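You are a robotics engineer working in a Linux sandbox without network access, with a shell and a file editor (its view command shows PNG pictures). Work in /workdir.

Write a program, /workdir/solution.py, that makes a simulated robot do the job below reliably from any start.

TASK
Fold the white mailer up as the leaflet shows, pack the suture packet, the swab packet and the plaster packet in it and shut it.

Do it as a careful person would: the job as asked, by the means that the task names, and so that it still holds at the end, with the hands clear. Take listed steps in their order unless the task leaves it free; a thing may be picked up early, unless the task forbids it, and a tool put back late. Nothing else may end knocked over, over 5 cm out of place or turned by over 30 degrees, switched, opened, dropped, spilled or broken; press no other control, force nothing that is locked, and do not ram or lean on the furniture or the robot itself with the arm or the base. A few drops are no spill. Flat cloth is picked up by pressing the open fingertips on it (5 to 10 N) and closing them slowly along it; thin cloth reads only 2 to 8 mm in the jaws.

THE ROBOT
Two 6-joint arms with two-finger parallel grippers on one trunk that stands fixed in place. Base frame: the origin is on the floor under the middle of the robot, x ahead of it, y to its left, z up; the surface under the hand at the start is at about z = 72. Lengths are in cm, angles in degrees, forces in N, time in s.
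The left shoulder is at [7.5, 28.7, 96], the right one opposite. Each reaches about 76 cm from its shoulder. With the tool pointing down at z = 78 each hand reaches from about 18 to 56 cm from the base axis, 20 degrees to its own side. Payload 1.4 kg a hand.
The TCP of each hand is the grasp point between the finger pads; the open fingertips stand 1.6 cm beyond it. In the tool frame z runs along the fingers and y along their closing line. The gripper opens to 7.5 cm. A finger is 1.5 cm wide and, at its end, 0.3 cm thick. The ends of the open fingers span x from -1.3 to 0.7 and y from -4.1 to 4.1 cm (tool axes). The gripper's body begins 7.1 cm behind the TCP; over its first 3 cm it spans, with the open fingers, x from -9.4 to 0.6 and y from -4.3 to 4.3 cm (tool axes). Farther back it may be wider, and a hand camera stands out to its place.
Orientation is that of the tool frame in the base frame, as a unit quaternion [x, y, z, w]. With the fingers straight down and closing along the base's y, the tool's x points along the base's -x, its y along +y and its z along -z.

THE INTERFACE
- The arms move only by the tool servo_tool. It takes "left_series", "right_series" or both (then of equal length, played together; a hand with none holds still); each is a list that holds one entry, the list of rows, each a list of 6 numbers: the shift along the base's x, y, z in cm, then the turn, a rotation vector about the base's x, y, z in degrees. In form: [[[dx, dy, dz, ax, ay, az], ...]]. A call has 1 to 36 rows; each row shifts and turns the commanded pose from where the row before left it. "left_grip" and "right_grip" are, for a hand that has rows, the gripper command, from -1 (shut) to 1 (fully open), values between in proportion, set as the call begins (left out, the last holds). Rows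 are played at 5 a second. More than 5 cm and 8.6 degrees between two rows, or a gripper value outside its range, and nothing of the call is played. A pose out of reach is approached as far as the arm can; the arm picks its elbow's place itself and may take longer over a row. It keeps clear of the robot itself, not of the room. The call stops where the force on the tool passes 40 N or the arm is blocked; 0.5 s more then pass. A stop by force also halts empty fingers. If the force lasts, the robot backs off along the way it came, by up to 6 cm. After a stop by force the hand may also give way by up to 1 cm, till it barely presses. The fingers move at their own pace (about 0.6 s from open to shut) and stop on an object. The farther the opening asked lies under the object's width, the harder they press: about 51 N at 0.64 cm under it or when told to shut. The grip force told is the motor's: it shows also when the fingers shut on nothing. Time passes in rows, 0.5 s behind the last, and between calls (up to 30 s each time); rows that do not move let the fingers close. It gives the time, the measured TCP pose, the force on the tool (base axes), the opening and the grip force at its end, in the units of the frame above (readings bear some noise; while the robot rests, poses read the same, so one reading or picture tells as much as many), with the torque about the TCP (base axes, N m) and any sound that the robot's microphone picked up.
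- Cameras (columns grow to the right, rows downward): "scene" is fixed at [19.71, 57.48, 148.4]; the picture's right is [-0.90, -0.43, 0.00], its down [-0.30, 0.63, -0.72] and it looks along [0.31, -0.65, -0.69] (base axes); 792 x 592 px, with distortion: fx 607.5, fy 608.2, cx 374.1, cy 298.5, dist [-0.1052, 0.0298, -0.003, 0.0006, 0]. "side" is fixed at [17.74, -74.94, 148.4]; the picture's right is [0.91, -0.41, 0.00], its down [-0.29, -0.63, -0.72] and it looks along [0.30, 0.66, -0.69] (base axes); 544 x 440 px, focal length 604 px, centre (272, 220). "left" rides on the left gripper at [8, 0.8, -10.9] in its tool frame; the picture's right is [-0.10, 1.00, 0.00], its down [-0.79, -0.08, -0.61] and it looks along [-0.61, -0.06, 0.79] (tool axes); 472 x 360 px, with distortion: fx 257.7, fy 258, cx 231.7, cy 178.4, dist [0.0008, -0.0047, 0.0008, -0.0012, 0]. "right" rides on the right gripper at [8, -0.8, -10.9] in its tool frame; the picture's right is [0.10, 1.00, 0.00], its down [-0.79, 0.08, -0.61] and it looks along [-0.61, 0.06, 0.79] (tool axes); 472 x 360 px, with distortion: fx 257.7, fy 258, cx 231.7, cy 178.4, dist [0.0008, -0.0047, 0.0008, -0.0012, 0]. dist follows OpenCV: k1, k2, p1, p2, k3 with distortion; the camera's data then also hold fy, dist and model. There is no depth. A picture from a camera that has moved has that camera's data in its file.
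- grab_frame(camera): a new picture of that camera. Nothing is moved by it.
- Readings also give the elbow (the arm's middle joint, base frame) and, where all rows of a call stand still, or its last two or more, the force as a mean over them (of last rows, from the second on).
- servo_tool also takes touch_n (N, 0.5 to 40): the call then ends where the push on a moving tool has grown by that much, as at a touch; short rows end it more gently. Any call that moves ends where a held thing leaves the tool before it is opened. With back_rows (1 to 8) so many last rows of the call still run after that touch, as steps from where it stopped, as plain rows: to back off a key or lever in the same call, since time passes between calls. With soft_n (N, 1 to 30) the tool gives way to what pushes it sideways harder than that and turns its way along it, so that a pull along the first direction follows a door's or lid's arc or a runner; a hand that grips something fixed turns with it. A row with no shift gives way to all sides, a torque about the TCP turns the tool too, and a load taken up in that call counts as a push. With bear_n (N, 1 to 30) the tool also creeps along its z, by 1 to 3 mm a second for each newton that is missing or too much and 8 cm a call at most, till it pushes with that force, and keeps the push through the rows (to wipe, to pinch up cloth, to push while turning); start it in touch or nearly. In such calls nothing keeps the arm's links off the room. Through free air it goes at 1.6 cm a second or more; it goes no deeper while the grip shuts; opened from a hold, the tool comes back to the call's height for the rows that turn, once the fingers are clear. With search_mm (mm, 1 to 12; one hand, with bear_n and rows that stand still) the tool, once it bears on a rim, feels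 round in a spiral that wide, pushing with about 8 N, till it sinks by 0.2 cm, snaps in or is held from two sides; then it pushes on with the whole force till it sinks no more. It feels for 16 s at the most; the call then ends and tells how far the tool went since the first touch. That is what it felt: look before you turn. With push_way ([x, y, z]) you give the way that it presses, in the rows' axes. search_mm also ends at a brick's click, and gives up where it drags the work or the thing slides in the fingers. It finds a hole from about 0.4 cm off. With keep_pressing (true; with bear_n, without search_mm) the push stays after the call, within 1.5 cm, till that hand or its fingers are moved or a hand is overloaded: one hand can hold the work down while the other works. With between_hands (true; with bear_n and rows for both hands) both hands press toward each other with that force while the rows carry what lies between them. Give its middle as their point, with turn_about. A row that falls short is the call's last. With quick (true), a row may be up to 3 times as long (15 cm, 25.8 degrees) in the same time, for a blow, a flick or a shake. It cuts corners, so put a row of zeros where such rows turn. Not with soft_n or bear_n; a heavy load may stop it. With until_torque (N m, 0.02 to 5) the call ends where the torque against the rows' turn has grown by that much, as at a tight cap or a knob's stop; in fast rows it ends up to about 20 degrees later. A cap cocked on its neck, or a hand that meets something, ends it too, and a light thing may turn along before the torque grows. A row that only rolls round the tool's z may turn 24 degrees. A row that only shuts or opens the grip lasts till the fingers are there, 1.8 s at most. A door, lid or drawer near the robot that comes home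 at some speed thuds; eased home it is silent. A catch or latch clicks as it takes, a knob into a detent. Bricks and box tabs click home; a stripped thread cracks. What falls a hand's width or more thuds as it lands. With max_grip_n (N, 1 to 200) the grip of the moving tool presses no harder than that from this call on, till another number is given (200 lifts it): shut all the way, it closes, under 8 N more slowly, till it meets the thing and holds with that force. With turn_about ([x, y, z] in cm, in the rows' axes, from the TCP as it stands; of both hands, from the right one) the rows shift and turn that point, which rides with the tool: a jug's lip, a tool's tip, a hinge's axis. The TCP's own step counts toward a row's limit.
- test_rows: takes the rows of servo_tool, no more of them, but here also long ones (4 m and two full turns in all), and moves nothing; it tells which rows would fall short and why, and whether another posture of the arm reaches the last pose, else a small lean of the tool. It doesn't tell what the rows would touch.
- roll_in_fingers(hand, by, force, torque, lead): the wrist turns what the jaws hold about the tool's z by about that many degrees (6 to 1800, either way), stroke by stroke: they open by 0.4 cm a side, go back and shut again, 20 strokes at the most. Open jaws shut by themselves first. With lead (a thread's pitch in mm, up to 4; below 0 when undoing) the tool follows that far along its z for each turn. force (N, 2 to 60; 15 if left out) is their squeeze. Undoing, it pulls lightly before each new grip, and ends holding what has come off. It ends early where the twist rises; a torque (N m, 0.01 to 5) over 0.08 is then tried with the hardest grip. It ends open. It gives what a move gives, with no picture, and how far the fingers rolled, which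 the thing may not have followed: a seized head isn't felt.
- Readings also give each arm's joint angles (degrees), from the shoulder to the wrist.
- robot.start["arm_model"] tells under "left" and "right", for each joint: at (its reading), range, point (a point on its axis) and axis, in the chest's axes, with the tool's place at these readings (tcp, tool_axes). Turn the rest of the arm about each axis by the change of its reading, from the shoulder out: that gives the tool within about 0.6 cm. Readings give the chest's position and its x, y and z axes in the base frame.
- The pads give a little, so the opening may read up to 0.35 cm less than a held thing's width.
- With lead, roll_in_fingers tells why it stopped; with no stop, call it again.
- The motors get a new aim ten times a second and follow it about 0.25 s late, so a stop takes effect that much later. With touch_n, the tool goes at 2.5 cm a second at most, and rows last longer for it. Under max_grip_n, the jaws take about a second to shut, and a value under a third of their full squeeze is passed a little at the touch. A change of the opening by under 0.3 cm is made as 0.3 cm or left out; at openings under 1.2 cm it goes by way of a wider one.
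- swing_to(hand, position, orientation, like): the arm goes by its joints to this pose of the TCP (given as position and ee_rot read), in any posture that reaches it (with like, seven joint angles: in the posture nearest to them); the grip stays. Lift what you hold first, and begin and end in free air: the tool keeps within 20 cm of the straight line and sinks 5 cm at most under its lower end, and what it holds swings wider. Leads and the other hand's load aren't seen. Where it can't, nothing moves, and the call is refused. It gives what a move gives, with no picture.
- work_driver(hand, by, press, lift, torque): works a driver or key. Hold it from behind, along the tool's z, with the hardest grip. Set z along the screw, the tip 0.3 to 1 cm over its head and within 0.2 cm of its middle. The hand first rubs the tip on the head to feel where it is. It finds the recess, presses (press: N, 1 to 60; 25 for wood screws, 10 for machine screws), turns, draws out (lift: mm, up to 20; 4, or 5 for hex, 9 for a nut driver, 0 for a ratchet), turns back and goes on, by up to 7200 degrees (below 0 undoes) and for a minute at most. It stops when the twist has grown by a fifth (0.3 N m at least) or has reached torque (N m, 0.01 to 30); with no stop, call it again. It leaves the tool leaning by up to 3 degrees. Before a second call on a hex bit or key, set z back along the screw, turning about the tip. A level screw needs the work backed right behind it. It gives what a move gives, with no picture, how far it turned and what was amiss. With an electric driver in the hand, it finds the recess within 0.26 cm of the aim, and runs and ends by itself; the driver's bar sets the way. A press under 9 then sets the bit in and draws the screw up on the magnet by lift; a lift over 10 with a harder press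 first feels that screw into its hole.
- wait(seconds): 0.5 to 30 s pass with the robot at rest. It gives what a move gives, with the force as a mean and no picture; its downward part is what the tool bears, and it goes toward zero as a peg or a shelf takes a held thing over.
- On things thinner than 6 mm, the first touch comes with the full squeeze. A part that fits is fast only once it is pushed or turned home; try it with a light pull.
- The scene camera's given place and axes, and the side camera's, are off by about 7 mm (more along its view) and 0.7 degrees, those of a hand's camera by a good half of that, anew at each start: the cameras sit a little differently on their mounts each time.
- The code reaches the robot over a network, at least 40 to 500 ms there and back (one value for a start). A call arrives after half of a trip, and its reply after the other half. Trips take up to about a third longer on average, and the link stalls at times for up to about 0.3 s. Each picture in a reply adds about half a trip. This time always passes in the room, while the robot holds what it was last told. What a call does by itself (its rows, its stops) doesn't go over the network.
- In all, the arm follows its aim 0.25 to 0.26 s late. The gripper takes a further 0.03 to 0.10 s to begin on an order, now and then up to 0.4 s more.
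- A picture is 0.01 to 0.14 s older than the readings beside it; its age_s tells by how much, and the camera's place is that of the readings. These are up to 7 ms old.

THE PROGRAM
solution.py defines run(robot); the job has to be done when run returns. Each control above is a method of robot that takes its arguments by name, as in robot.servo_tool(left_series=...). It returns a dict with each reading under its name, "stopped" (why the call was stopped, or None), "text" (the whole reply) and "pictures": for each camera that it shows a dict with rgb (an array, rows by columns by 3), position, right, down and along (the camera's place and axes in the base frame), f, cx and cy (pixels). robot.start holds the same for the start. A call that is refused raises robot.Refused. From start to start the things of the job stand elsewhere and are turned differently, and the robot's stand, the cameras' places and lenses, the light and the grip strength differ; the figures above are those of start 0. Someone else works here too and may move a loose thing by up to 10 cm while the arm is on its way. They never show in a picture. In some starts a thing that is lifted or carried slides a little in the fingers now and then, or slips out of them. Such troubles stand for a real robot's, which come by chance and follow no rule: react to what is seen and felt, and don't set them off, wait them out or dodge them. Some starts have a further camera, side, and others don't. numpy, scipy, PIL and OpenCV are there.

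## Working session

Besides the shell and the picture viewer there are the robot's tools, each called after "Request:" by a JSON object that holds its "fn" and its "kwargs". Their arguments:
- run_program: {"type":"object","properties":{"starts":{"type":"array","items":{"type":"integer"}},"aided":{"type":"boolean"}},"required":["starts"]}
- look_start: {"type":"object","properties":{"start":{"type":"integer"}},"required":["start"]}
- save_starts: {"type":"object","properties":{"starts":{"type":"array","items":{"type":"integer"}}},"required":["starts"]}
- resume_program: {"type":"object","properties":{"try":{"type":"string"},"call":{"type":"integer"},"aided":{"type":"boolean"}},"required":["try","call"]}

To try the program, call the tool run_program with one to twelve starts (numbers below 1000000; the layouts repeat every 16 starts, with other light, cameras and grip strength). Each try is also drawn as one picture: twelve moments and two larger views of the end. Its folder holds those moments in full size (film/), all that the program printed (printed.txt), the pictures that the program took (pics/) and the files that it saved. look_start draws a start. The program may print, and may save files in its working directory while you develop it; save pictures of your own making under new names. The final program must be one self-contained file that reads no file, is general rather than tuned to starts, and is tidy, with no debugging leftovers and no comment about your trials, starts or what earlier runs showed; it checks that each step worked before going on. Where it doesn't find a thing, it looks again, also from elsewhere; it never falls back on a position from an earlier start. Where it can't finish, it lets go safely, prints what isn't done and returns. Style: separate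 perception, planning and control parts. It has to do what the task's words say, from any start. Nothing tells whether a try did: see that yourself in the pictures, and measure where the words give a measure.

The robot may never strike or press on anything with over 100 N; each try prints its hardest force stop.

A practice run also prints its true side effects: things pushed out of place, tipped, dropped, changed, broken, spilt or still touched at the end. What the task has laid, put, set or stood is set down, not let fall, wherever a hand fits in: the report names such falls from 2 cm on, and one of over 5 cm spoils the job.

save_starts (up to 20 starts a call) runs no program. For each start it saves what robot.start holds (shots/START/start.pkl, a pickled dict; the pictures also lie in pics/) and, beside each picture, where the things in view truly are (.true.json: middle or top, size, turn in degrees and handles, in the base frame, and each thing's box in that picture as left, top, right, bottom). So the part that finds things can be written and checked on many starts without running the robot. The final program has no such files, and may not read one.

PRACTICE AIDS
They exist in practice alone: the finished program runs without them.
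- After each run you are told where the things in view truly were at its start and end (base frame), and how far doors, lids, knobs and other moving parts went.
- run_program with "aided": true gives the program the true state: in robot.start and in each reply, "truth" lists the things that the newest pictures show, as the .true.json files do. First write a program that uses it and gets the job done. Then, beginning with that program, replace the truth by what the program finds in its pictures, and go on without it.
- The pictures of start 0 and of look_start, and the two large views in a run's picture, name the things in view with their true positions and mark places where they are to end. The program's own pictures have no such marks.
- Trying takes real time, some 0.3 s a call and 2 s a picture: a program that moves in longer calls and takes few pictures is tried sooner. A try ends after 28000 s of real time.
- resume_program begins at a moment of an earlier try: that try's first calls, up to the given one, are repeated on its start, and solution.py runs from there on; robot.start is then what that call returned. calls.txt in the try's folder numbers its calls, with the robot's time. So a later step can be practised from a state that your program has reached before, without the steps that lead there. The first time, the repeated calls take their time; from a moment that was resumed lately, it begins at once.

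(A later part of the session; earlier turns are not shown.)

```bash
cd /workdir && cat src/30_see.py src/35_table.py
```

```text
# ======================================================================================
# Perception: cameras, and the mailer's edges in their pictures
# ======================================================================================

class View:
    """A picture and its camera. A hand's view also keeps the arm's readings."""

    def __init__(self, picture):
        self.rgb = np.asarray(picture["rgb"])
        self.lens = np.array([[picture["f"], 0, picture["cx"]],
                              [0, picture.get("fy", picture["f"]), picture["cy"]], [0, 0, 1]])
        self.distortion = np.array(picture.get("dist", np.zeros(5)), float)
        self.position = self.read_position = np.array(picture["position"], float)
        self.axes = self.read_axes = unit([picture["right"], picture["down"], picture["along"]])
        self.read_pose = self.joints = self.moving = None
        self.grey = cv2.GaussianBlur(self.rgb.astype(np.float32).mean(2), (0, 0), 0.6)
        dark = cv2.GaussianBlur(self.grey, (0, 0), 2.5) < 0.3 * np.percentile(self.grey, 97)
        self.blocked = cv2.dilate(np.uint8(dark), np.ones((7, 7)))      # where the robot is in the way
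        self.hidden = np.zeros_like(self.blocked)                       # ... for certain

    def hide(self, shapes):
        """Marks the pixels behind these convex shapes."""
        for pixels in self.project(shapes):
            cv2.fillConvexPoly(self.hidden, cv2.convexHull(np.int32(pixels)), 1)
        self.hidden = cv2.dilate(self.hidden, np.ones((13, 13)))
        self.blocked |= self.hidden

    def project(self, points):
        local = (points - self.position) @ self.axes.T
        x, y = np.moveaxis(local[..., :2] / np.maximum(local[..., 2:], 0.5), -1, 0)
        k1, k2, p1, p2, _ = self.distortion
        r2 = np.minimum(x * x + y * y, 2)
        scale = 1 + k1 * r2 + k2 * r2 * r2
        bent = np.stack([x * scale + 2 * p1 * x * y + p2 * (r2 + 2 * x * x),
                         y * scale + 2 * p2 * x * y + p1 * (r2 + 2 * y * y)], -1)
        return bent * np.diag(self.lens)[:2] + self.lens[:2, 2]

    def rays(self, pixels):
        flat = cv2.undistortPoints(np.array(pixels, float).reshape(-1, 1, 2), self.lens, self.distortion)[:, 0]
        return np.c_[flat, np.ones(len(flat))] @ self.axes

    def onto_level(self, pixels, z):
        rays = self.rays(pixels)
        return self.position + rays * (z - self.position[2]) / rays[:, 2:]

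    def shows(self, pixels, margin=3):
        return ((pixels >= margin) & (pixels < np.array(self.grey.shape[::-1]) - 1 - margin)).all(-1)

    def move(self, change):
        self.position, self.axes = self.position + change[:3], self.axes @ rotation(change[3:]).T


def sampled(image, pixels, order=1):
    return map_coordinates(image, [pixels[..., 1], pixels[..., 0]], order=order, mode="nearest")


def edge_samples():
    """Points along all outlines of the flat blank: their panel, place and outward direction."""
    names, points, outward = [], [], []
    for name, panel in PANELS.items():
        for a, b in zip(panel.outline, np.roll(panel.outline, -1, 0)):
            length = np.linalg.norm(b - a)
            for share in (steps(0.3, length - 0.3, 0.45) / length if length > 0.9 else []):
                u, v = a + share * (b - a)
                on_notch, on_tab = u < -11.6 and abs(v) < 1.3, abs(v) > 22.4 and 1.7 < abs(u) < 4
                if not on_notch and not on_tab:
                    names.append(name)
                    points.append((u, v, CARD / 2))
                    outward.append(((b - a)[1] / length, (a - b)[0] / length, 0))
    return np.array([list(PANELS).index(name) for name in names]), np.array(points), np.array(outward)


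EDGE_PANEL, EDGE_POINT, EDGE_OUTWARD = edge_samples()


def carried_by(crease, name):
    return name == crease or name != "floor" and carried_by(crease, PANELS[name].parent)


CARRIED = np.array([[carried_by(crease, name) for crease in CREASES] for name in PANELS])


def first_hits(frames, eye, targets):
    """For rays from the eye through the targets: the first panel met (-1: none), and at what share of the way."""
    nearest, met = np.full(len(targets), np.inf), np.full(len(targets), -1)
    for index, (name, (turn, shift)) in enumerate(frames.items()):
        start, rays = (eye - shift) @ turn, (targets - eye) @ turn
        share = ((CARD if start[2] > CARD / 2 else 0) - start[2]) / np.where(rays[:, 2] == 0, 1e-9, rays[:, 2])
        spots, outline = start[:2] + share[:, None] * rays[:, :2], PANELS[name].outline
        inward = unit(np.roll(outline, -1, 0) - outline) @ [[0, 1], [-1, 0]]
        hit = (share > 0) & (share < nearest) & (spots @ inward.T > (outline * inward).sum(1) - 0.02).all(1)
        nearest[hit], met[hit] = share[hit], index
    return met, nearest


class Outline:
    """The edges of the mailer that a view should show."""

    def __init__(self, view, mailer):
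        frames = mailer.panel_frames()
        turns, shifts = (np.array(items) for items in zip(*frames.values()))
        turn, normal = turns[EDGE_PANEL], turns[EDGE_PANEL, :, 2]
        points = np.einsum("nij,nj->ni", turn, EDGE_POINT) + shifts[EDGE_PANEL]
        outward = np.einsum("nij,nj->ni", turn, EDGE_OUTWARD)
        facing = (unit(view.position - points) * normal).sum(1)
        points = points + np.sign(facing)[:, None] * normal * CARD / 2
        pixels = view.project(points)
        own, _ = first_hits(frames, view.position, points - 0.1 * outward)
        clear = (own == EDGE_PANEL) & (np.abs(facing) > 0.15) & view.shows(pixels)
        clear &= (points - view.position) @ view.axes[2] > 2
        self.on_table = np.ones(len(points), bool)
        for beyond in (0.25, 0.6):
            behind, _ = first_hits(frames, view.position, points + beyond * outward)
            clear &= (behind < 0) | (np.abs((turns[behind, :, 2] * normal).sum(1)) < cosd(30))
            self.on_table &= behind < 0
        along = view.project(points + 0.05 * np.cross(normal, outward)) - pixels
        across = along[clear] @ [[0, 1], [-1, 0]]
        across *= ((view.project(points + 0.05 * outward) - pixels)[clear] * across).sum(1, keepdims=True)
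        self.view, self.panel, self.on_table = view, EDGE_PANEL[clear], self.on_table[clear]
        self.points, self.pixels, self.across = points[clear], pixels[clear], unit(across + 1e-12)

    def contrast(self, offsets):
        """How much each point's surroundings look like its edge, at these offsets across it."""
        spots = self.pixels[:, None] + offsets[None, :, None] * self.across[:, None]
        inner, outer = (sampled(self.view.grey, spots + way * self.across[:, None]) for way in (-0.75, 0.75))
        drop = np.where(self.on_table[:, None], inner - outer, np.abs(inner - outer))
        return drop * (sampled(self.view.blocked, spots, 0) == 0) * (np.maximum(inner, outer) > 100)

    def match(self, span):
        """The offset of the likeliest edge within the span (px) from each point, and whether there is one."""
        offsets = np.arange(-span, span + 0.01, 0.25)
        contrast = self.contrast(offsets)
        best = (contrast * np.exp(-0.5 * (offsets / span) ** 2)).argmax(1)
        return offsets[best], contrast[np.arange(len(best)), best] > np.where(self.on_table, 12, 7)

    def gradients(self, mailer):
        """How the points move across their edges (px) with the mailer's place, its folds and the camera."""
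        by_point = np.stack([((self.view.project(self.points + 0.01 * axis) - self.pixels) * self.across).sum(1)
                             for axis in np.eye(3)], 1) / 0.01

        def by_turn(pivot):
            return np.radians(np.cross(self.points - pivot, by_point))

        frames, by_folds = mailer.panel_frames(), []
        for name in CREASES:
            (turn, shift), panel = frames[name], PANELS[name]
            by_folds.append(by_turn(turn @ [*panel.crease, CARD / 2] + shift) @ turn @ [*panel.axis, 0])
        return (np.c_[by_point[:, :2], by_turn(mailer.origin)[:, 2], np.transpose(by_folds) * CARRIED[self.panel]],
                -np.c_[by_point, by_turn(self.view.position)])


@dataclass
class Fit:
    mailer: Mailer
    support: np.ndarray     # for each panel, how many points of its edges were found
    expected: np.ndarray    # ... and how many should have been in sight
    covariance: np.ndarray  # of the place, the folds and each view's camera

    @property
    def share(self):
        return self.support.sum() / max(self.expected.sum(), 1)


def fit_edges(views, mailer, spans, place=(0, 0), folds=0, camera=(0, 0)):
    """Moves the mailer and the views' cameras, within these spreads, till the edges match the pictures."""
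    spread = np.r_[place[0], place[0], place[1], np.broadcast_to(folds, len(CREASES)),
                   np.tile(np.repeat(camera, 3), len(views))] + 1e-4
    own, change = 3 + len(CREASES), np.zeros(len(spread))
    for span in spans:
        rows, misses, support, expected = [], [], np.zeros(len(PANELS)), np.zeros(len(PANELS))
        for index, view in enumerate(views):
            outline = Outline(view, mailer)
            offsets, found = outline.match(span)
            row = np.zeros((len(offsets), len(spread)))
            row[:, :own], row[:, own + 6 * index:own + 6 * index + 6] = outline.gradients(mailer)
            rows.append(row[found])
            misses.append(offsets[found])
            np.add.at(support, outline.panel, found & (np.abs(offsets) < 1.3))
            np.add.at(expected, outline.panel, sampled(view.blocked, outline.pixels, 0) == 0)
        rows, misses, step = np.vstack(rows), np.concatenate(misses), np.zeros(len(spread))
        for scale in np.array([1, 0.5, 0.3, 0.2, 0.2]) * span:
            weights = 1 / (1 + ((misses - rows @ step) / scale) ** 2) / max(1, scale) ** 2
            covariance = np.linalg.inv(rows.T * weights @ rows + np.diag(spread ** -2))
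            step = covariance @ (rows.T @ (weights * misses) - change / spread ** 2)
        change += step
        mailer = Mailer(mailer.x + step[0], mailer.y + step[1], mailer.yaw + step[2],
                        {name: mailer.folds[name] + more for name, more in zip(CREASES, step[3:])})
        for view, move in zip(views, step[own:].reshape(-1, 6)):
            view.move(move)
    return Fit(mailer, support, expected, covariance)


def aim_roughly(view, mailer, reach=8):
    """Turns a view's camera, by up to `reach` about each axis, to where the mailer's outline fits best."""
    outline = Outline(view, mailer)
    pixels, across = outline.pixels[outline.on_table], outline.across[outline.on_table]
    smooth = cv2.GaussianBlur(view.grey, (0, 0), 3)
    slope = np.dstack(np.gradient(smooth)[::-1]) * (cv2.dilate(view.blocked, np.ones((9, 9))) == 0)[..., None]
    slope /= np.linalg.norm(slope, axis=2, keepdims=True) + 1.5
    rays = (outline.points[outline.on_table] - view.position) @ view.axes.T
    turns = np.array(np.meshgrid(steps(-reach, reach, 0.8), steps(-reach, reach, 0.8), steps(-reach, reach, 2)))
    turns = turns.reshape(3, -1).T
    turned = np.einsum("ni,kij->knj", rays, Rotation.from_rotvec(turns, degrees=True).as_matrix())
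    spots = np.rint(turned[..., :2] / turned[..., 2:] * view.lens[0, 0] + view.lens[:2, 2]).astype(int)
    inside = view.shows(spots)
    spots[~inside] = 0
    score = (-(slope[spots[..., 1], spots[..., 0]] * across).sum(2) * inside).sum(1)
    view.move(np.r_[0, 0, 0, turns[score.argmax()] @ view.axes])


def calibrate_arm(arm, views, blank):
    """Fits an arm's errors to its camera's views of the flat blank; tells how many views agree."""
    for rough in (True, False):
        sightings = []
        for view in views:
            view.position, view.axes = arm.true_camera(view)
            if rough:
                aim_roughly(view, blank)
            fit = fit_edges([view], blank, (16, 12, 8, 5, 3, 3) if rough else (8, 5, 3, 3), camera=(1.5, 4))
            if fit.share > 0.6 and fit.support.sum() > 50:
                sightings.append((view, view.position, view.axes, fit.covariance[-6:, -6:]))
        misfits = arm.calibrate(sightings)
    return np.count_nonzero(misfits < 3)


def calibrate_arms(arms, views, blank):
    """Calibrates both arms, whose feet also tell where the blank lies. Gives the blank, or None if views disagree."""
    for arm, own in zip(arms, views):
        arm.errors = np.zeros_like(arm.errors)
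        calibrate_arm(arm, own, blank)
    shift = np.mean([arm.errors[12:14] for arm in arms], 0)
    blank = blank.moved_to(*blank.pose - [*shift, 0])
    for arm in arms:
        arm.errors[12:14] -= shift
    return blank if min(calibrate_arm(arm, own, blank) for arm, own in zip(arms, views)) >= 5 else None


# ======================================================================================
# Perception: what lies on the table
# ======================================================================================

CELL = 0.5
MAP_X, MAP_Y = np.meshgrid(np.arange(0, 90, CELL), np.arange(-64, 64, CELL), indexing="ij")


def from_above(view, image):
    """An image of this view laid out on the table's map, and the cells that it shows."""
    pixels = view.project(np.dstack([MAP_X, MAP_Y, np.full_like(MAP_X, TABLE_Z)])).astype(np.float32)
    laid_out = cv2.remap(cv2.GaussianBlur(image, (0, 0), 1.2), pixels, None, cv2.INTER_LINEAR, borderMode=cv2.BORDER_REPLICATE)
    return laid_out, view.shows(pixels) & (sampled(view.hidden, pixels, 0) == 0)


def cells_under(shapes, margin=0.0):
    """The cells of the map within a margin of these convex shapes."""
    cells = np.zeros(MAP_X.shape, np.uint8)
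    for corners in shapes:
        hull = cv2.convexHull(np.int32(np.rint((corners[:, 1::-1] - [MAP_Y[0, 0], MAP_X[0, 0]]) / CELL)))
        cv2.fillConvexPoly(cells, hull, 1)
    return cv2.distanceTransform(1 - cells, cv2.DIST_L2, 3) * CELL <= margin


def find_blank(view):
    """The best fit of the flat blank anywhere on the table."""
    shade, seen = from_above(view, np.log(view.grey + 20))
    slope = np.array(np.gradient(cv2.GaussianBlur(shade, (0, 0), 1))) * seen
    slope = np.float32(slope / (np.linalg.norm(slope, axis=0) + 0.02))
    beyond = EDGE_POINT + 0.6 * EDGE_OUTWARD + [0, 0, TABLE_Z]
    outer = first_hits(Mailer(0, 0, 0).panel_frames(), np.array([0, 0, 1e4]), beyond)[0] < 0
    guesses = []
    for yaw in range(-180, 180, 3):
        cells = np.int32(np.rint(EDGE_POINT[outer] @ about_z(yaw).T / CELL)) + 60
        pattern = np.zeros((121, 121, 3), np.float32)
        np.add.at(pattern, (cells[:, 0], cells[:, 1]), -EDGE_OUTWARD[outer] @ about_z(yaw).T)
        score = sum(cv2.filter2D(slope[axis], -1, pattern[..., axis], borderType=cv2.BORDER_CONSTANT) for axis in (0, 1))
        guesses.append((score.max(), MAP_X.flat[score.argmax()], MAP_Y.flat[score.argmax()], yaw))
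    return fit_edges([view], Mailer(*max(guesses)[1:]), (8, 5, 3, 3), place=(2, 4))


def bare_table(views, blank):
    """The cells that some view shows as plain grey table."""
    around = cells_under(blank.corners(), 9) & ~cells_under(blank.corners(), 3) & (MAP_X > 34)
    bare = np.zeros(MAP_X.shape, bool)
    for view in views:
        colour, seen = from_above(view, np.log(view.rgb.astype(np.float32) + 20))
        plain = seen & (np.hypot(*np.gradient(colour, axis=(0, 1))).max(2) < 0.035)
        if np.count_nonzero(plain & around) > 200:
            tone = colour - np.median(colour[plain & around], 0)
            plain &= (np.ptp(tone, axis=2) < 0.12) & (np.abs(tone.mean(2)) < 0.35)
            bare |= cv2.morphologyEx(np.uint8(plain), cv2.MORPH_OPEN, np.ones((7, 7))) > 0
    return bare


def table_edge(view, blank):
    """How far ahead the table begins, if the view shows a long straight edge across the robot's front."""
    colour, seen = from_above(view, np.log(view.rgb.astype(np.float32) + 20))
    along_x, along_y = (np.abs(slope).max(2) for slope in np.gradient(colour, axis=(0, 1)))
    counted = seen & ~cells_under(blank.corners(), 2) & (np.abs(MAP_Y) < 45)
    marks = np.float32(counted & (along_x > 0.02) & (along_x > 2 * along_y))
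    edge = 0.0
    for slant in np.arange(-0.05, 0.051, 0.01):
        cells = np.dstack([(MAP_Y - MAP_Y[0, 0]), MAP_X + slant * MAP_Y]) / CELL
        found, looked = (sampled(np.float32(image), cells).sum(1) for image in (marks, counted))
        edge = max([edge, *MAP_X[(found > 0.6 * looked) & (found * CELL > 18) & (MAP_X[:, 0] < 40), 0]])
    return edge


def packet_colour(view, packet):
    hue, saturation, value = np.moveaxis(cv2.cvtColor(np.float32(view.rgb / 255), cv2.COLOR_RGB2HSV), 2, 0)
    return np.uint8((np.abs(wrapped(hue - packet.hue)) < 20) & (saturation > 0.33) & (saturation * value > 0.09))


def shows_inside(view, mailer, packet):
    """Whether a view from above shows the packet's colour within the box's walls."""
    pixels = np.argwhere(cv2.morphologyEx(packet_colour(view, packet), cv2.MORPH_OPEN, np.ones((3, 3))))[:, ::-1]
    if len(pixels) == 0:
        return False
    spots = (view.onto_level(pixels, TABLE_Z + packet.level + PACKET_HEIGHT) - mailer.origin) @ about_z(mailer.yaw)
    return np.count_nonzero((np.abs(spots[:, :2]) < [HALF_DEPTH, HALF_WIDTH]).all(1)) > 200


def find_packet(view, packet):
    """The packet where the view shows it best, and how far its outline is off there (cm); None if it isn't seen."""
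    coloured = packet_colour(view, packet)
    joined = cv2.morphologyEx(coloured, cv2.MORPH_CLOSE, np.ones((5, 5)))
    ways = np.array([cosd(np.arange(0, 360, 7.5)), sind(np.arange(0, 360, 7.5))])
    sightings = []
    for contour in cv2.findContours(joined, cv2.RETR_EXTERNAL, cv2.CHAIN_APPROX_SIMPLE)[0]:
        hull = cv2.convexHull(contour)[:, 0]
        if cv2.contourArea(hull) < 120 or view.rays(hull)[:, 2].max() > -0.1:
            continue
        spots = view.onto_level(hull, TABLE_Z + packet.level + PACKET_HEIGHT / 2)
        (x, y), size, angle = cv2.minAreaRect(np.float32(spots[:, :2]))
        if not (15 < x < 80 and abs(y) < 62 and 0.5 < size[0] * size[1] / packet.length / packet.width < 2.5):
            continue
        reach = (hull @ ways).max(0)
        scale = view.lens[0, 0] / np.linalg.norm(spots.mean(0) - view.position)

        def misses(place):
            corners = replace(packet, x=place[0], y=place[1], yaw=place[2]).corners()
            return ((view.project(corners) @ ways).max(0) - reach) / scale

        fit = min((least_squares(misses, [x, y, yaw], loss="soft_l1", f_scale=0.1) for yaw in (angle, angle + 90)),
                  key=lambda result: result.cost)
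        found = replace(packet, x=fit.x[0], y=fit.x[1], yaw=wrapped(fit.x[2], 180))
        label = view.project(found.corners(-1.3)[4:] * 0.5 + found.corners(-1.3)[[5, 6, 7, 4]] * 0.5)
        if view.shows(label).all() and sampled(coloured, label, 0).sum() < 3:
            sightings.append((np.sqrt(np.mean(fit.fun ** 2)), found))
    misfit, found = min(sightings, key=lambda sighting: sighting[0], default=(np.inf, None))
    return (found, misfit) if misfit < 0.8 else (None, np.inf)
```

```bash
cd /workdir && cat src/40_plan.py src/50_ctl.py
```

```text
# ======================================================================================
# Planning: waypoints in the mailer's frame
# ======================================================================================

OPEN = 7.5
DOWN = np.array([0, 0, -1.0])
TIP = np.array([-0.3, 0, 1.6])      # the end of the shut fingers in the tool frame
PADS = np.array([-0.5, 0, 0.8])     # where they hold a packet
MIDDLE = np.array([5, 0, CARD])     # of the flat blank
SLOW, STEADY, FAST = 0.4, 1.0, 3.0  # cm a row


@dataclass
class Waypoint:
    side: int
    point: np.ndarray
    turn: np.ndarray
    push: np.ndarray    # the force that the hand is to exert there
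    at: np.ndarray      # the point of the hand that is meant, in the tool frame
    pace: float


def raised(goal, height):
    return replace(goal, point=goal.point + [0, 0, height])


def backed(goal, distance):
    """The waypoint moved back along the fingers."""
    return replace(goal, point=goal.point - distance * goal.turn[:, 2])


def posture(camera, pitch=0.0, roll=0.0):
    """Tool axes of a hand that points down, with its camera toward the azimuth `camera`.

    It leans toward its camera by `pitch`, and toward the azimuth camera + 90 by `roll`.
    """
    return about_z(camera) @ rotation([-roll, 0, 0]) @ rotation([0, pitch, 0]) @ np.diag([1.0, -1, -1])


def lowest(turn):
    """The point of the shut fingers' end that meets a level surface first."""
    return TIP + [np.clip(-3 * turn[2, 0], -0.5, 0.5), 0, 0]


def fingertip(turn, which, opening):
    """The same for one open finger's pad: +1 is the one toward which a positive roll leans."""
    return lowest(turn) + [0, -which * opening / 2, 0]


class Place:
    """Makes waypoints for one hand in the mailer's frame, mirrored so that v runs to the hand's side."""

    def __init__(self, mailer, side):
        self.mailer, self.side, self.origin = mailer, side, mailer.origin
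        self.mirror = np.diag([1.0, side, 1.0])
        self.axes = about_z(mailer.yaw) @ self.mirror

    def __call__(self, point, turn, pace=STEADY, push=(0, 0, 0), at=TIP):
        return Waypoint(self.side, self.origin + self.axes @ point, self.axes @ turn @ self.mirror,
                        self.axes @ push, self.mirror @ at, pace)

    def local(self, point):
        return self.axes.T @ (point - self.origin)

    def behind(self, name, spot, gap, folds):
        """The point `gap` off a panel's outer face, at a spot of the flat blank, if it were folded so."""
        turn, shift = self.mailer.with_folds(folds).panel_frames()[name]
        return self.local(turn @ self.mirror @ [*spot, -gap] + shift)

    def sweep(self, name, keys, pace=STEADY):
        """Waypoints behind a panel as it folds, through keys (fold, u, v, gap, posture)."""
        way = []
        for (*first, first_turn), (*last, last_turn) in zip(keys, keys[1:]):
            for share in steps(0, 1, 8 / max(abs(last[0] - first[0]), 8))[bool(way):]:
                fold, u, v, gap = first + share * (np.array(last) - first)
                turn = rotation(share * rotvec_of(last_turn @ first_turn.T)) @ first_turn
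                point = self.behind(name, (u, v), gap, {name: fold})
                way.append(self(np.maximum(point, [-np.inf, -np.inf, 1.2]), turn, pace))
        return way


def parked(side):
    return Place(Mailer(0, 0, 0), side)((30, 33, 24), posture(170), FAST)


def standby(at):
    """Clear of the mailer however it is folded, with the hand's camera on it."""
    if at.mailer.folds[part(at.side, "outer wall")] > 70:
        return at((0, 23, 21), posture(100, 33), FAST)
    return at((-3, 21, 18), posture(100, 20), FAST)


def table_looks(side):
    """Poses from which a hand's camera sees its half of the table."""
    at = Place(Mailer(0, 0, 0), side)
    return [at((40, 39, 22), posture(185)), at((29, 22, 24), posture(200, -8)), parked(side)]


def facing_robot(mailer, most=0):
    """The mailer as if it were turned about its middle to within so many degrees of straight."""
    yaw = np.clip(wrapped(mailer.yaw), -most, most)
    return mailer.moved_to(*(mailer.origin + (about_z(mailer.yaw) - about_z(yaw)) @ MIDDLE)[:2], yaw)


def calibration_looks(blank, side):
    """Poses over the blank that differ in all joints."""
    x, y, _ = facing_robot(blank).pose
    at = Place(Mailer(np.clip(x, 37, 43), np.clip(y, -10, 10), 0), side)
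    return [at((0, 14, 10), posture(180, 10)), at((0, 12, 10), posture(180, 10, 35)),
            at((-6, 8, 10), posture(90, 25, -30)), at((-4, 8, 10), posture(150, 25, -25)),
            at((10, 13, 11), posture(180, 10, -50)), at((6, 10, 10), posture(90, 30, 35)), at((0, 16, 10), posture(90, 35))]


def route(mailer, goal):
    """The mailer's poses as it is slid to a goal (x, y, yaw): its middle goes straight, and a big turn comes last."""
    turn = wrapped(goal[2] - mailer.yaw)
    first, last = (np.r_[pose[:2], 0] + about_z(pose[2]) @ MIDDLE for pose in (mailer.pose, goal))
    early = np.clip(turn, -25, 25)
    keys = [(first + share * (last - first), share * early) for share in steps(0, 1, 0.1)]
    keys += [(last, turned) for turned in steps(early, turn, 8)[1:]]
    return [mailer.moved_to(*(middle - about_z(mailer.yaw + turned) @ MIDDLE)[:2], mailer.yaw + turned)
            for middle, turned in keys]


def needed_room(mailer, goal):
    """The cells that the mailer passes on its way to the work place, and those that the work there takes."""
    work = np.array([(x, side * y) for x, y in ((22, 29), (50, 29), (65, 19)) for side in SIDES])
    return cells_under([work, *(panel for passing in route(mailer, goal) for panel in passing.corners())], 1.5)


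def packet_grasp(arm, side, packet):
    """The waypoint at which a hand takes a packet across its width, and its pitch; None if it is out of reach."""
    yaws = wrapped(packet.yaw - 90 - 60 * side, 180) + 60 * side + np.array([0, 180 * side])
    for pitch, roll in ((13, 0), (25, 0), (0, 0), (13, 8), (13, -8), (25, 8), (25, -8), (-15, 0)):
        for yaw in yaws:
            goal = Place(Mailer(packet.x, packet.y, yaw), side)((0, 0.5, packet.level + 1.2), posture(90, pitch, roll), at=PADS)
            if all(arm.reaches(pose.point, pose.turn, PADS) for pose in (goal, raised(goal, 5), backed(goal, 9))):
                return goal, pitch
    return None


def moved_along(goal, packet, moved):
    """The waypoint that lies to the moved packet as the given one does to the packet."""
    turn = about_z(wrapped(moved.yaw - packet.yaw, 180))
    return replace(goal, point=[moved.x, moved.y, 0] + turn @ (goal.point - [packet.x, packet.y, 0]), turn=turn @ goal.turn)


def packet_spot(arm, side, packet, taken, bare):
    """The packet laid lengthwise ahead on the nearest spot that is free and in a hand's easy reach."""
    clear, plain = (cv2.blur(np.float32(cells), [2 * int(size / 2 / CELL + margin) + 1 for size in (packet.width, packet.length)])
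                    for cells, margin in ((~taken, 3), (bare, 6)))
    reach = np.hypot(MAP_X - arm.points[0, 0], MAP_Y - arm.points[0, 1])
    cost = np.hypot(MAP_X - packet.x, MAP_Y - packet.y) + 6 * np.maximum(np.abs(MAP_Y) - 35, 0) + 200 * (1 - plain)
    cost[(clear < 0.999) | (reach > 51) | (reach < 26) | (side * MAP_Y < 0)] = np.inf
    if not np.isfinite(cost.min()):
        raise Trouble(f"there is no free spot for the {packet.name}")
    return replace(packet, x=MAP_X.flat[cost.argmin()], y=MAP_Y.flat[cost.argmin()], yaw=0.0)


EDGES_DOWN = posture(270, -50)      # the fingers' slanting edges lie level
EDGE = np.array([-2.4, 0, -0.3])    # a point of these edges


def on_ears(at, walls, share=1.0):
    """Waypoint and opening of fingers that lie on a side's ears, a share of the way to these folds of the walls."""
    folds, ears = at.mailer.folds, [part(at.side, "front ear"), part(at.side, "back ear")]
    reach = np.interp(folds["front wall"] + folds["back wall"], (120, 150), (3.8, 3.1))
    then = {name: folds[name] + share * (fold - folds[name])
            for name, fold in zip(["front wall", "back wall", *ears], [*walls, 88, 88])}
    front, back = (at.behind(ear, (way * (12.93 - 0.585 * reach), 9 + reach), -CARD / 2, then)
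                   for ear, way in zip(ears, (-1, 1)))
    span = back - front
    turn = rotation([0, -np.degrees(np.arctan2(span[2], span[0])), 0]) @ EDGES_DOWN
    return at((front + back) / 2, turn, SLOW, at=EDGE), np.linalg.norm(span) - 1.2


def there_and_back(way):
    return way, [replace(goal, pace=max(goal.pace, 1.2)) for goal in way[-2::-1]]


# The ways of shut fingers that get behind a flap and push it so far over that it springs back to square.

def front_wall_way(at):
    upright, turn = posture(90, 25), posture(90, 25, 20)
    u = -HALF_DEPTH - HEIGHT * cosd(at.mailer.folds["front wall"]) - 1.7
    over = at.sweep("front wall", [(90, -10.3, 0, 0.3, turn), (120, -10.3, 0, 0.3, turn), (152, -10.6, 0, 0.1, upright)])
    return there_and_back([at((u, 14, 13), upright), at((u, 0, 10), upright, FAST), at((u, 0, 2.5), upright),
                           at((min(u + 3, -7.5), 0, 3), turn), *over, replace(over[-1], push=12 * DOWN)])


def back_wall_way(at):
    now, low, high = at.mailer.folds["back wall"], posture(180, 25, -50), posture(180, 10, -45)
    up = at.sweep("back wall", [(now, 23.3, 16, 2.5, low), (now, 23.3, 6.3, 2.5, low), (now + 10, 23.3, 6.3, 1.2, low),
                                (max(now + 15, 90), 23.3, 6.3, 0.6, high)])
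    over = at.sweep("back wall", [(95, 23.3, 6.3, 0.6, high), (122, 21, 6.3, 0.4, posture(140, 0, -30)),
                                  (128, 15, 4, 0.4, posture(100, 15, -15)), (132, 10.8, 2, 0.3, posture(90, 20, -10)),
                                  (152, 10.8, 2, 0.1, posture(90, 20))])
    away = at.sweep("back wall", [(75, 23.3, 6.3, 1, high), (75, 23.3, 17, 1, high)], 1.5)
    return [at((10, 21, 16), low), *up, *over, replace(over[-1], push=12 * DOWN)], [*over[::-1], *away]


def front_ear_way(at):
    name, first = part(at.side, "front ear"), posture(90, 40, 20)
    now = at.mailer.folds[name]
    way = at.sweep(name, [(now, -7.4, 13.2, 2, first), (now + 10, -7.4, 13.2, 0.4, first),
                          (max(now + 15, 90), -7.4, 12.9, 0.5, posture(90, 45, 5)),
                          (156, -7.4, 12.8, 0.2, posture(90, 35, -5))], 0.8)
    return there_and_back([raised(way[0], 9), *way])


def back_ear_way(at):
    name, first = part(at.side, "back ear"), posture(180, 10, -55)
    now = at.mailer.folds[name]
    start = at.sweep(name, [(now, 7.8, 17, 2, first), (now, 7.8, 12.3, 2, first), (now + 10, 7.8, 12.3, 0.6, first),
                            (max(now + 15, 60), 7.8, 12.3, 0.6, posture(180, 20, -52))], 0.8)
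    over = at.sweep(name, [(65, 7.8, 12.3, 0.6, posture(180, 20, -52)), (90, 7.8, 12.3, 0.5, posture(180, 28, -50)),
                           (125, 7.8, 12.3, 0.6, posture(180, 42, -40)), (154, 7.8, 12.3, 0.5, posture(180, 44, -25))], 0.8)
    return [at((2, 21, 12), first), *start, *over], [*there_and_back(over)[1], at((1, 18, 8), first, 2)]


def wing_way(at):
    name, first = part(at.side, "lid wing"), posture(180, 10, -55)
    now = at.mailer.folds[name]
    way = at.sweep(name, [(now, 16.6, 17, 2, first), (now, 16.6, 12.6, 2, first), (now + 10, 16.6, 12.6, 0.6, first),
                          (max(now + 15, 90), 16.6, 12.6, 0.5, posture(180, 28, -55)),
                          (145, 16.6, 12.6, 0.5, posture(180, 42, -48)), (178, 16.6, 12.4, 0.2, posture(180, 45, -45))], 0.8)
    there, back = there_and_back([at((2, 21, 14), first), *way])
    return [*there, replace(there[-1], push=at.axes @ [4, 0, 0])], back
# ======================================================================================
# Control
# ======================================================================================

class Hand:
    """Turns waypoints into poses to command, feeding friction, sag and the wanted push forward."""

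    def __init__(self, start, side):
        self.side, self.name = side, SIDE_NAME[side]
        self.arm = Arm(start, side)
        self.read(start)
        self.forget_plan()

    def read(self, reply):
        self.joints = np.array(reply[f"{self.name}_joint angles"])[JOINTS]
        self.read_pose = (np.array(reply[f"{self.name}_position"]),
                          Rotation.from_quat(reply[f"{self.name}_ee_rot"]).as_matrix())
        self.opening = reply[f"{self.name}_opening"]
        self.squeeze = reply[f"{self.name}_grasp_force"]
        self.force = np.array(reply[f"{self.name}_wrist_force"])

    def forget_plan(self):
        """Starts afresh from the readings."""
        self.planned, self.moving, self.push, self.load = self.joints, np.zeros(6), np.zeros(3), np.zeros(6)
        self.command = self.read_pose

    def pose(self):
        return self.arm.true_pose(self.joints - FLEX * self.load, self.moving)

    def point(self, at=TIP):
        tcp, turn = self.pose()
        return tcp + turn @ at

    def command_for(self, q, at=TIP, push=np.zeros(3)):
        self.moving = np.clip(self.moving + 4 * (q - self.planned) / FRICTION_LAG, -1, 1)
        self.planned, self.push = q, push
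        tcp, tool = self.arm.pose(q)
        self.load = self.arm.torques(q, tcp + tool @ at, push)
        aim = (q + (FRICTION_LAG + BACKLASH) * self.moving - SAG * self.arm.weight_torques(q)
               + (np.degrees(1 / STIFFNESS) + FLEX) * self.load)
        return self.arm.pose(np.clip(aim, self.arm.limits[0] + 0.5, self.arm.limits[1] - 0.5))

    def joints_for(self, point, turn, at, *seeds):
        for near in seeds or [self.planned]:
            q = self.arm.readings_for(point, turn, near, at)
            if q is not None:
                return q
        self.forget_plan()
        raise Trouble(f"the {self.name} hand can't reach {np.round(point)}")

    def commands_through(self, waypoints):
        commands = []
        for goal in waypoints:
            tcp, turn = self.arm.true_pose(self.planned, 0)
            point, push = tcp + turn @ goal.at, self.push
            twist = rotvec_of(goal.turn @ turn.T)
            count = int(max(np.linalg.norm(goal.point - point) / goal.pace,
                            np.linalg.norm(twist) / min(7.5, 4 * goal.pace),
                            np.linalg.norm(goal.push - push) / 6)) + 1
            for share in np.arange(1, count + 1) / count:
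                q = self.joints_for(point + share * (goal.point - point), rotation(twist * share) @ turn, goal.at)
                commands.append(self.command_for(q, goal.at, push + share * (goal.push - push)))
        return commands

    def commands_by_joints(self, goal):
        """The way to a waypoint along a straight line in the joints' angles."""
        first, last = self.planned, self.joints_for(goal.point, goal.turn, goal.at, self.planned, self.arm.home)
        count = int((np.abs(last - first) / [4, 4, 5, 6, 6, 8]).max()) + 1
        way = [self.arm.clear_of_trunk(first + share * (last - first)) for share in np.arange(1, count) / count]
        return [self.command_for(q) for q in [*way, last]]

    def step_to(self, command):
        step = np.r_[command[0] - self.command[0], rotvec_of(command[1] @ self.command[1].T)]
        self.command = command
        return step

    def trim(self, gain=0.6):
        """In free air: makes up for the distance between the planned pose and the one read."""
        wanted, wanted_turn = self.arm.pose(self.planned + BACKLASH * self.moving)
        position, turn = self.arm.pose(self.joints)
        self.command = (self.command[0] + gain * (position - wanted),
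                        rotation(gain * rotvec_of(turn @ wanted_turn.T)) @ self.command[1])


class Crew:
    """The two hands and the cameras."""

    def __init__(self, robot):
        self.robot = robot
        self.hands = {side: Hand(robot.start, side) for side in (LEFT, RIGHT)}
        self.fixed_cameras = [name for name in ("scene", "side") if name in robot.start["pictures"]]
        self.fixed_poses = {}       # of these cameras, as measured
        self.clicks = 0

    def take(self, reply):
        """Notes a reply. Tells the row in which a call ended because something slipped from the fingers."""
        for hand in self.hands.values():
            hand.read(reply)
        self.clicks += str(reply.get("heard")).count("click")
        stopped = reply["stopped"] or ""
        slipped = re.search(r"row (\d+).*left the tool", stopped)
        if not slipped and (stopped or any("out of reach" in key for key in reply)):
            for hand in self.hands.values():
                hand.forget_plan()
            raise Trouble(stopped or "a hand fell short of its pose")
        return int(slipped[1]) if slipped else None

    def play(self, commands, openings=None, rest=1, **options):
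        """Plays commands ({side: poses}) together, with the grippers set to `openings` ({side: cm})."""
        openings = openings or {}
        hands = [self.hands[side] for side in {*commands, *openings}]
        own = [commands.get(hand.side) or [hand.command] for hand in hands]
        queue = [[poses[min(index, len(poses) - 1)] for poses in own] for index in range(max(map(len, own)) + rest)]
        for side, opening in openings.items():
            options[f"{SIDE_NAME[side]}_grip"] = float(np.clip(2 * opening / OPEN - 1, -1, 1))
        while queue:
            rows, taken = [], []
            while queue and len(rows) < 30:
                step = np.array([hand.step_to(pose) for hand, pose in zip(hands, queue[0])])
                parts = int((np.linalg.norm(step.reshape(-1, 2, 3), axis=2) / [4.9, 8.5]).max()) + 1
                rows += [step / parts] * parts
                taken += [None] * (parts - 1) + [queue.pop(0)]
            series = {f"{hand.name}_series": [np.array(rows)[:, index].tolist()] for index, hand in enumerate(hands)}
            try:
                reply = self.robot.servo_tool(**series, **options)
            except self.robot.Refused as refusal:
                raise Trouble(str(refusal)) from refusal
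            slipped_in = self.take(reply)
            if slipped_in:
                queue[:0] = filter(None, taken[slipped_in - 1:])
                resting = {side: [hand.command] for side, hand in self.hands.items() if hand not in hands}
                for hand in self.hands.values():    # a stop takes both hands' commands back to where they are
                    hand.command = hand.read_pose
                if resting:
                    self.play(resting, rest=0)

    def follow(self, *waypoints, openings=None, **options):
        """Leads each hand through its own waypoints, both at once."""
        sides = {goal.side for goal in waypoints}
        self.play({side: self.hands[side].commands_through([goal for goal in waypoints if goal.side == side])
                   for side in sides}, openings, **options)

    def approach(self, *waypoints, **options):
        """Follows waypoints through free air and trims what is left over at the last."""
        self.follow(*waypoints, **options)
        for side in {goal.side for goal in waypoints}:
            self.hands[side].trim()

    def swing(self, *waypoints, openings=None):
        """Takes each hand through its waypoints by the joints, in free air."""
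        commands = {}
        for goal in waypoints:
            commands.setdefault(goal.side, []).extend(self.hands[goal.side].commands_by_joints(goal))
        self.play(commands, openings, rest=2)
        for side in commands:
            self.hands[side].trim(0.4)

    def grip(self, side, opening, force=200, rest=4):
        self.play({}, {side: opening}, rest=rest, max_grip_n=force)
        return self.hands[side].opening

    def wait(self, seconds):
        self.take(self.robot.wait(seconds=seconds))

    def look(self, camera):
        """A view from a fixed camera (by name) or from a hand's (by side)."""
        name = SIDE_NAME.get(camera, camera)
        view = View(self.robot.grab_frame(camera=name)["pictures"][name])
        if camera in self.hands:
            hand = self.hands[camera]
            view.read_pose, view.joints, view.moving = hand.read_pose, hand.joints, hand.moving
            view.hide(hand_shapes(hand.opening) @ hand.read_pose[1].T + hand.read_pose[0])
            view.position, view.axes = hand.arm.true_camera(view)
        elif camera in self.fixed_poses:
            view.position, view.axes = self.fixed_poses[camera]
        return view
```

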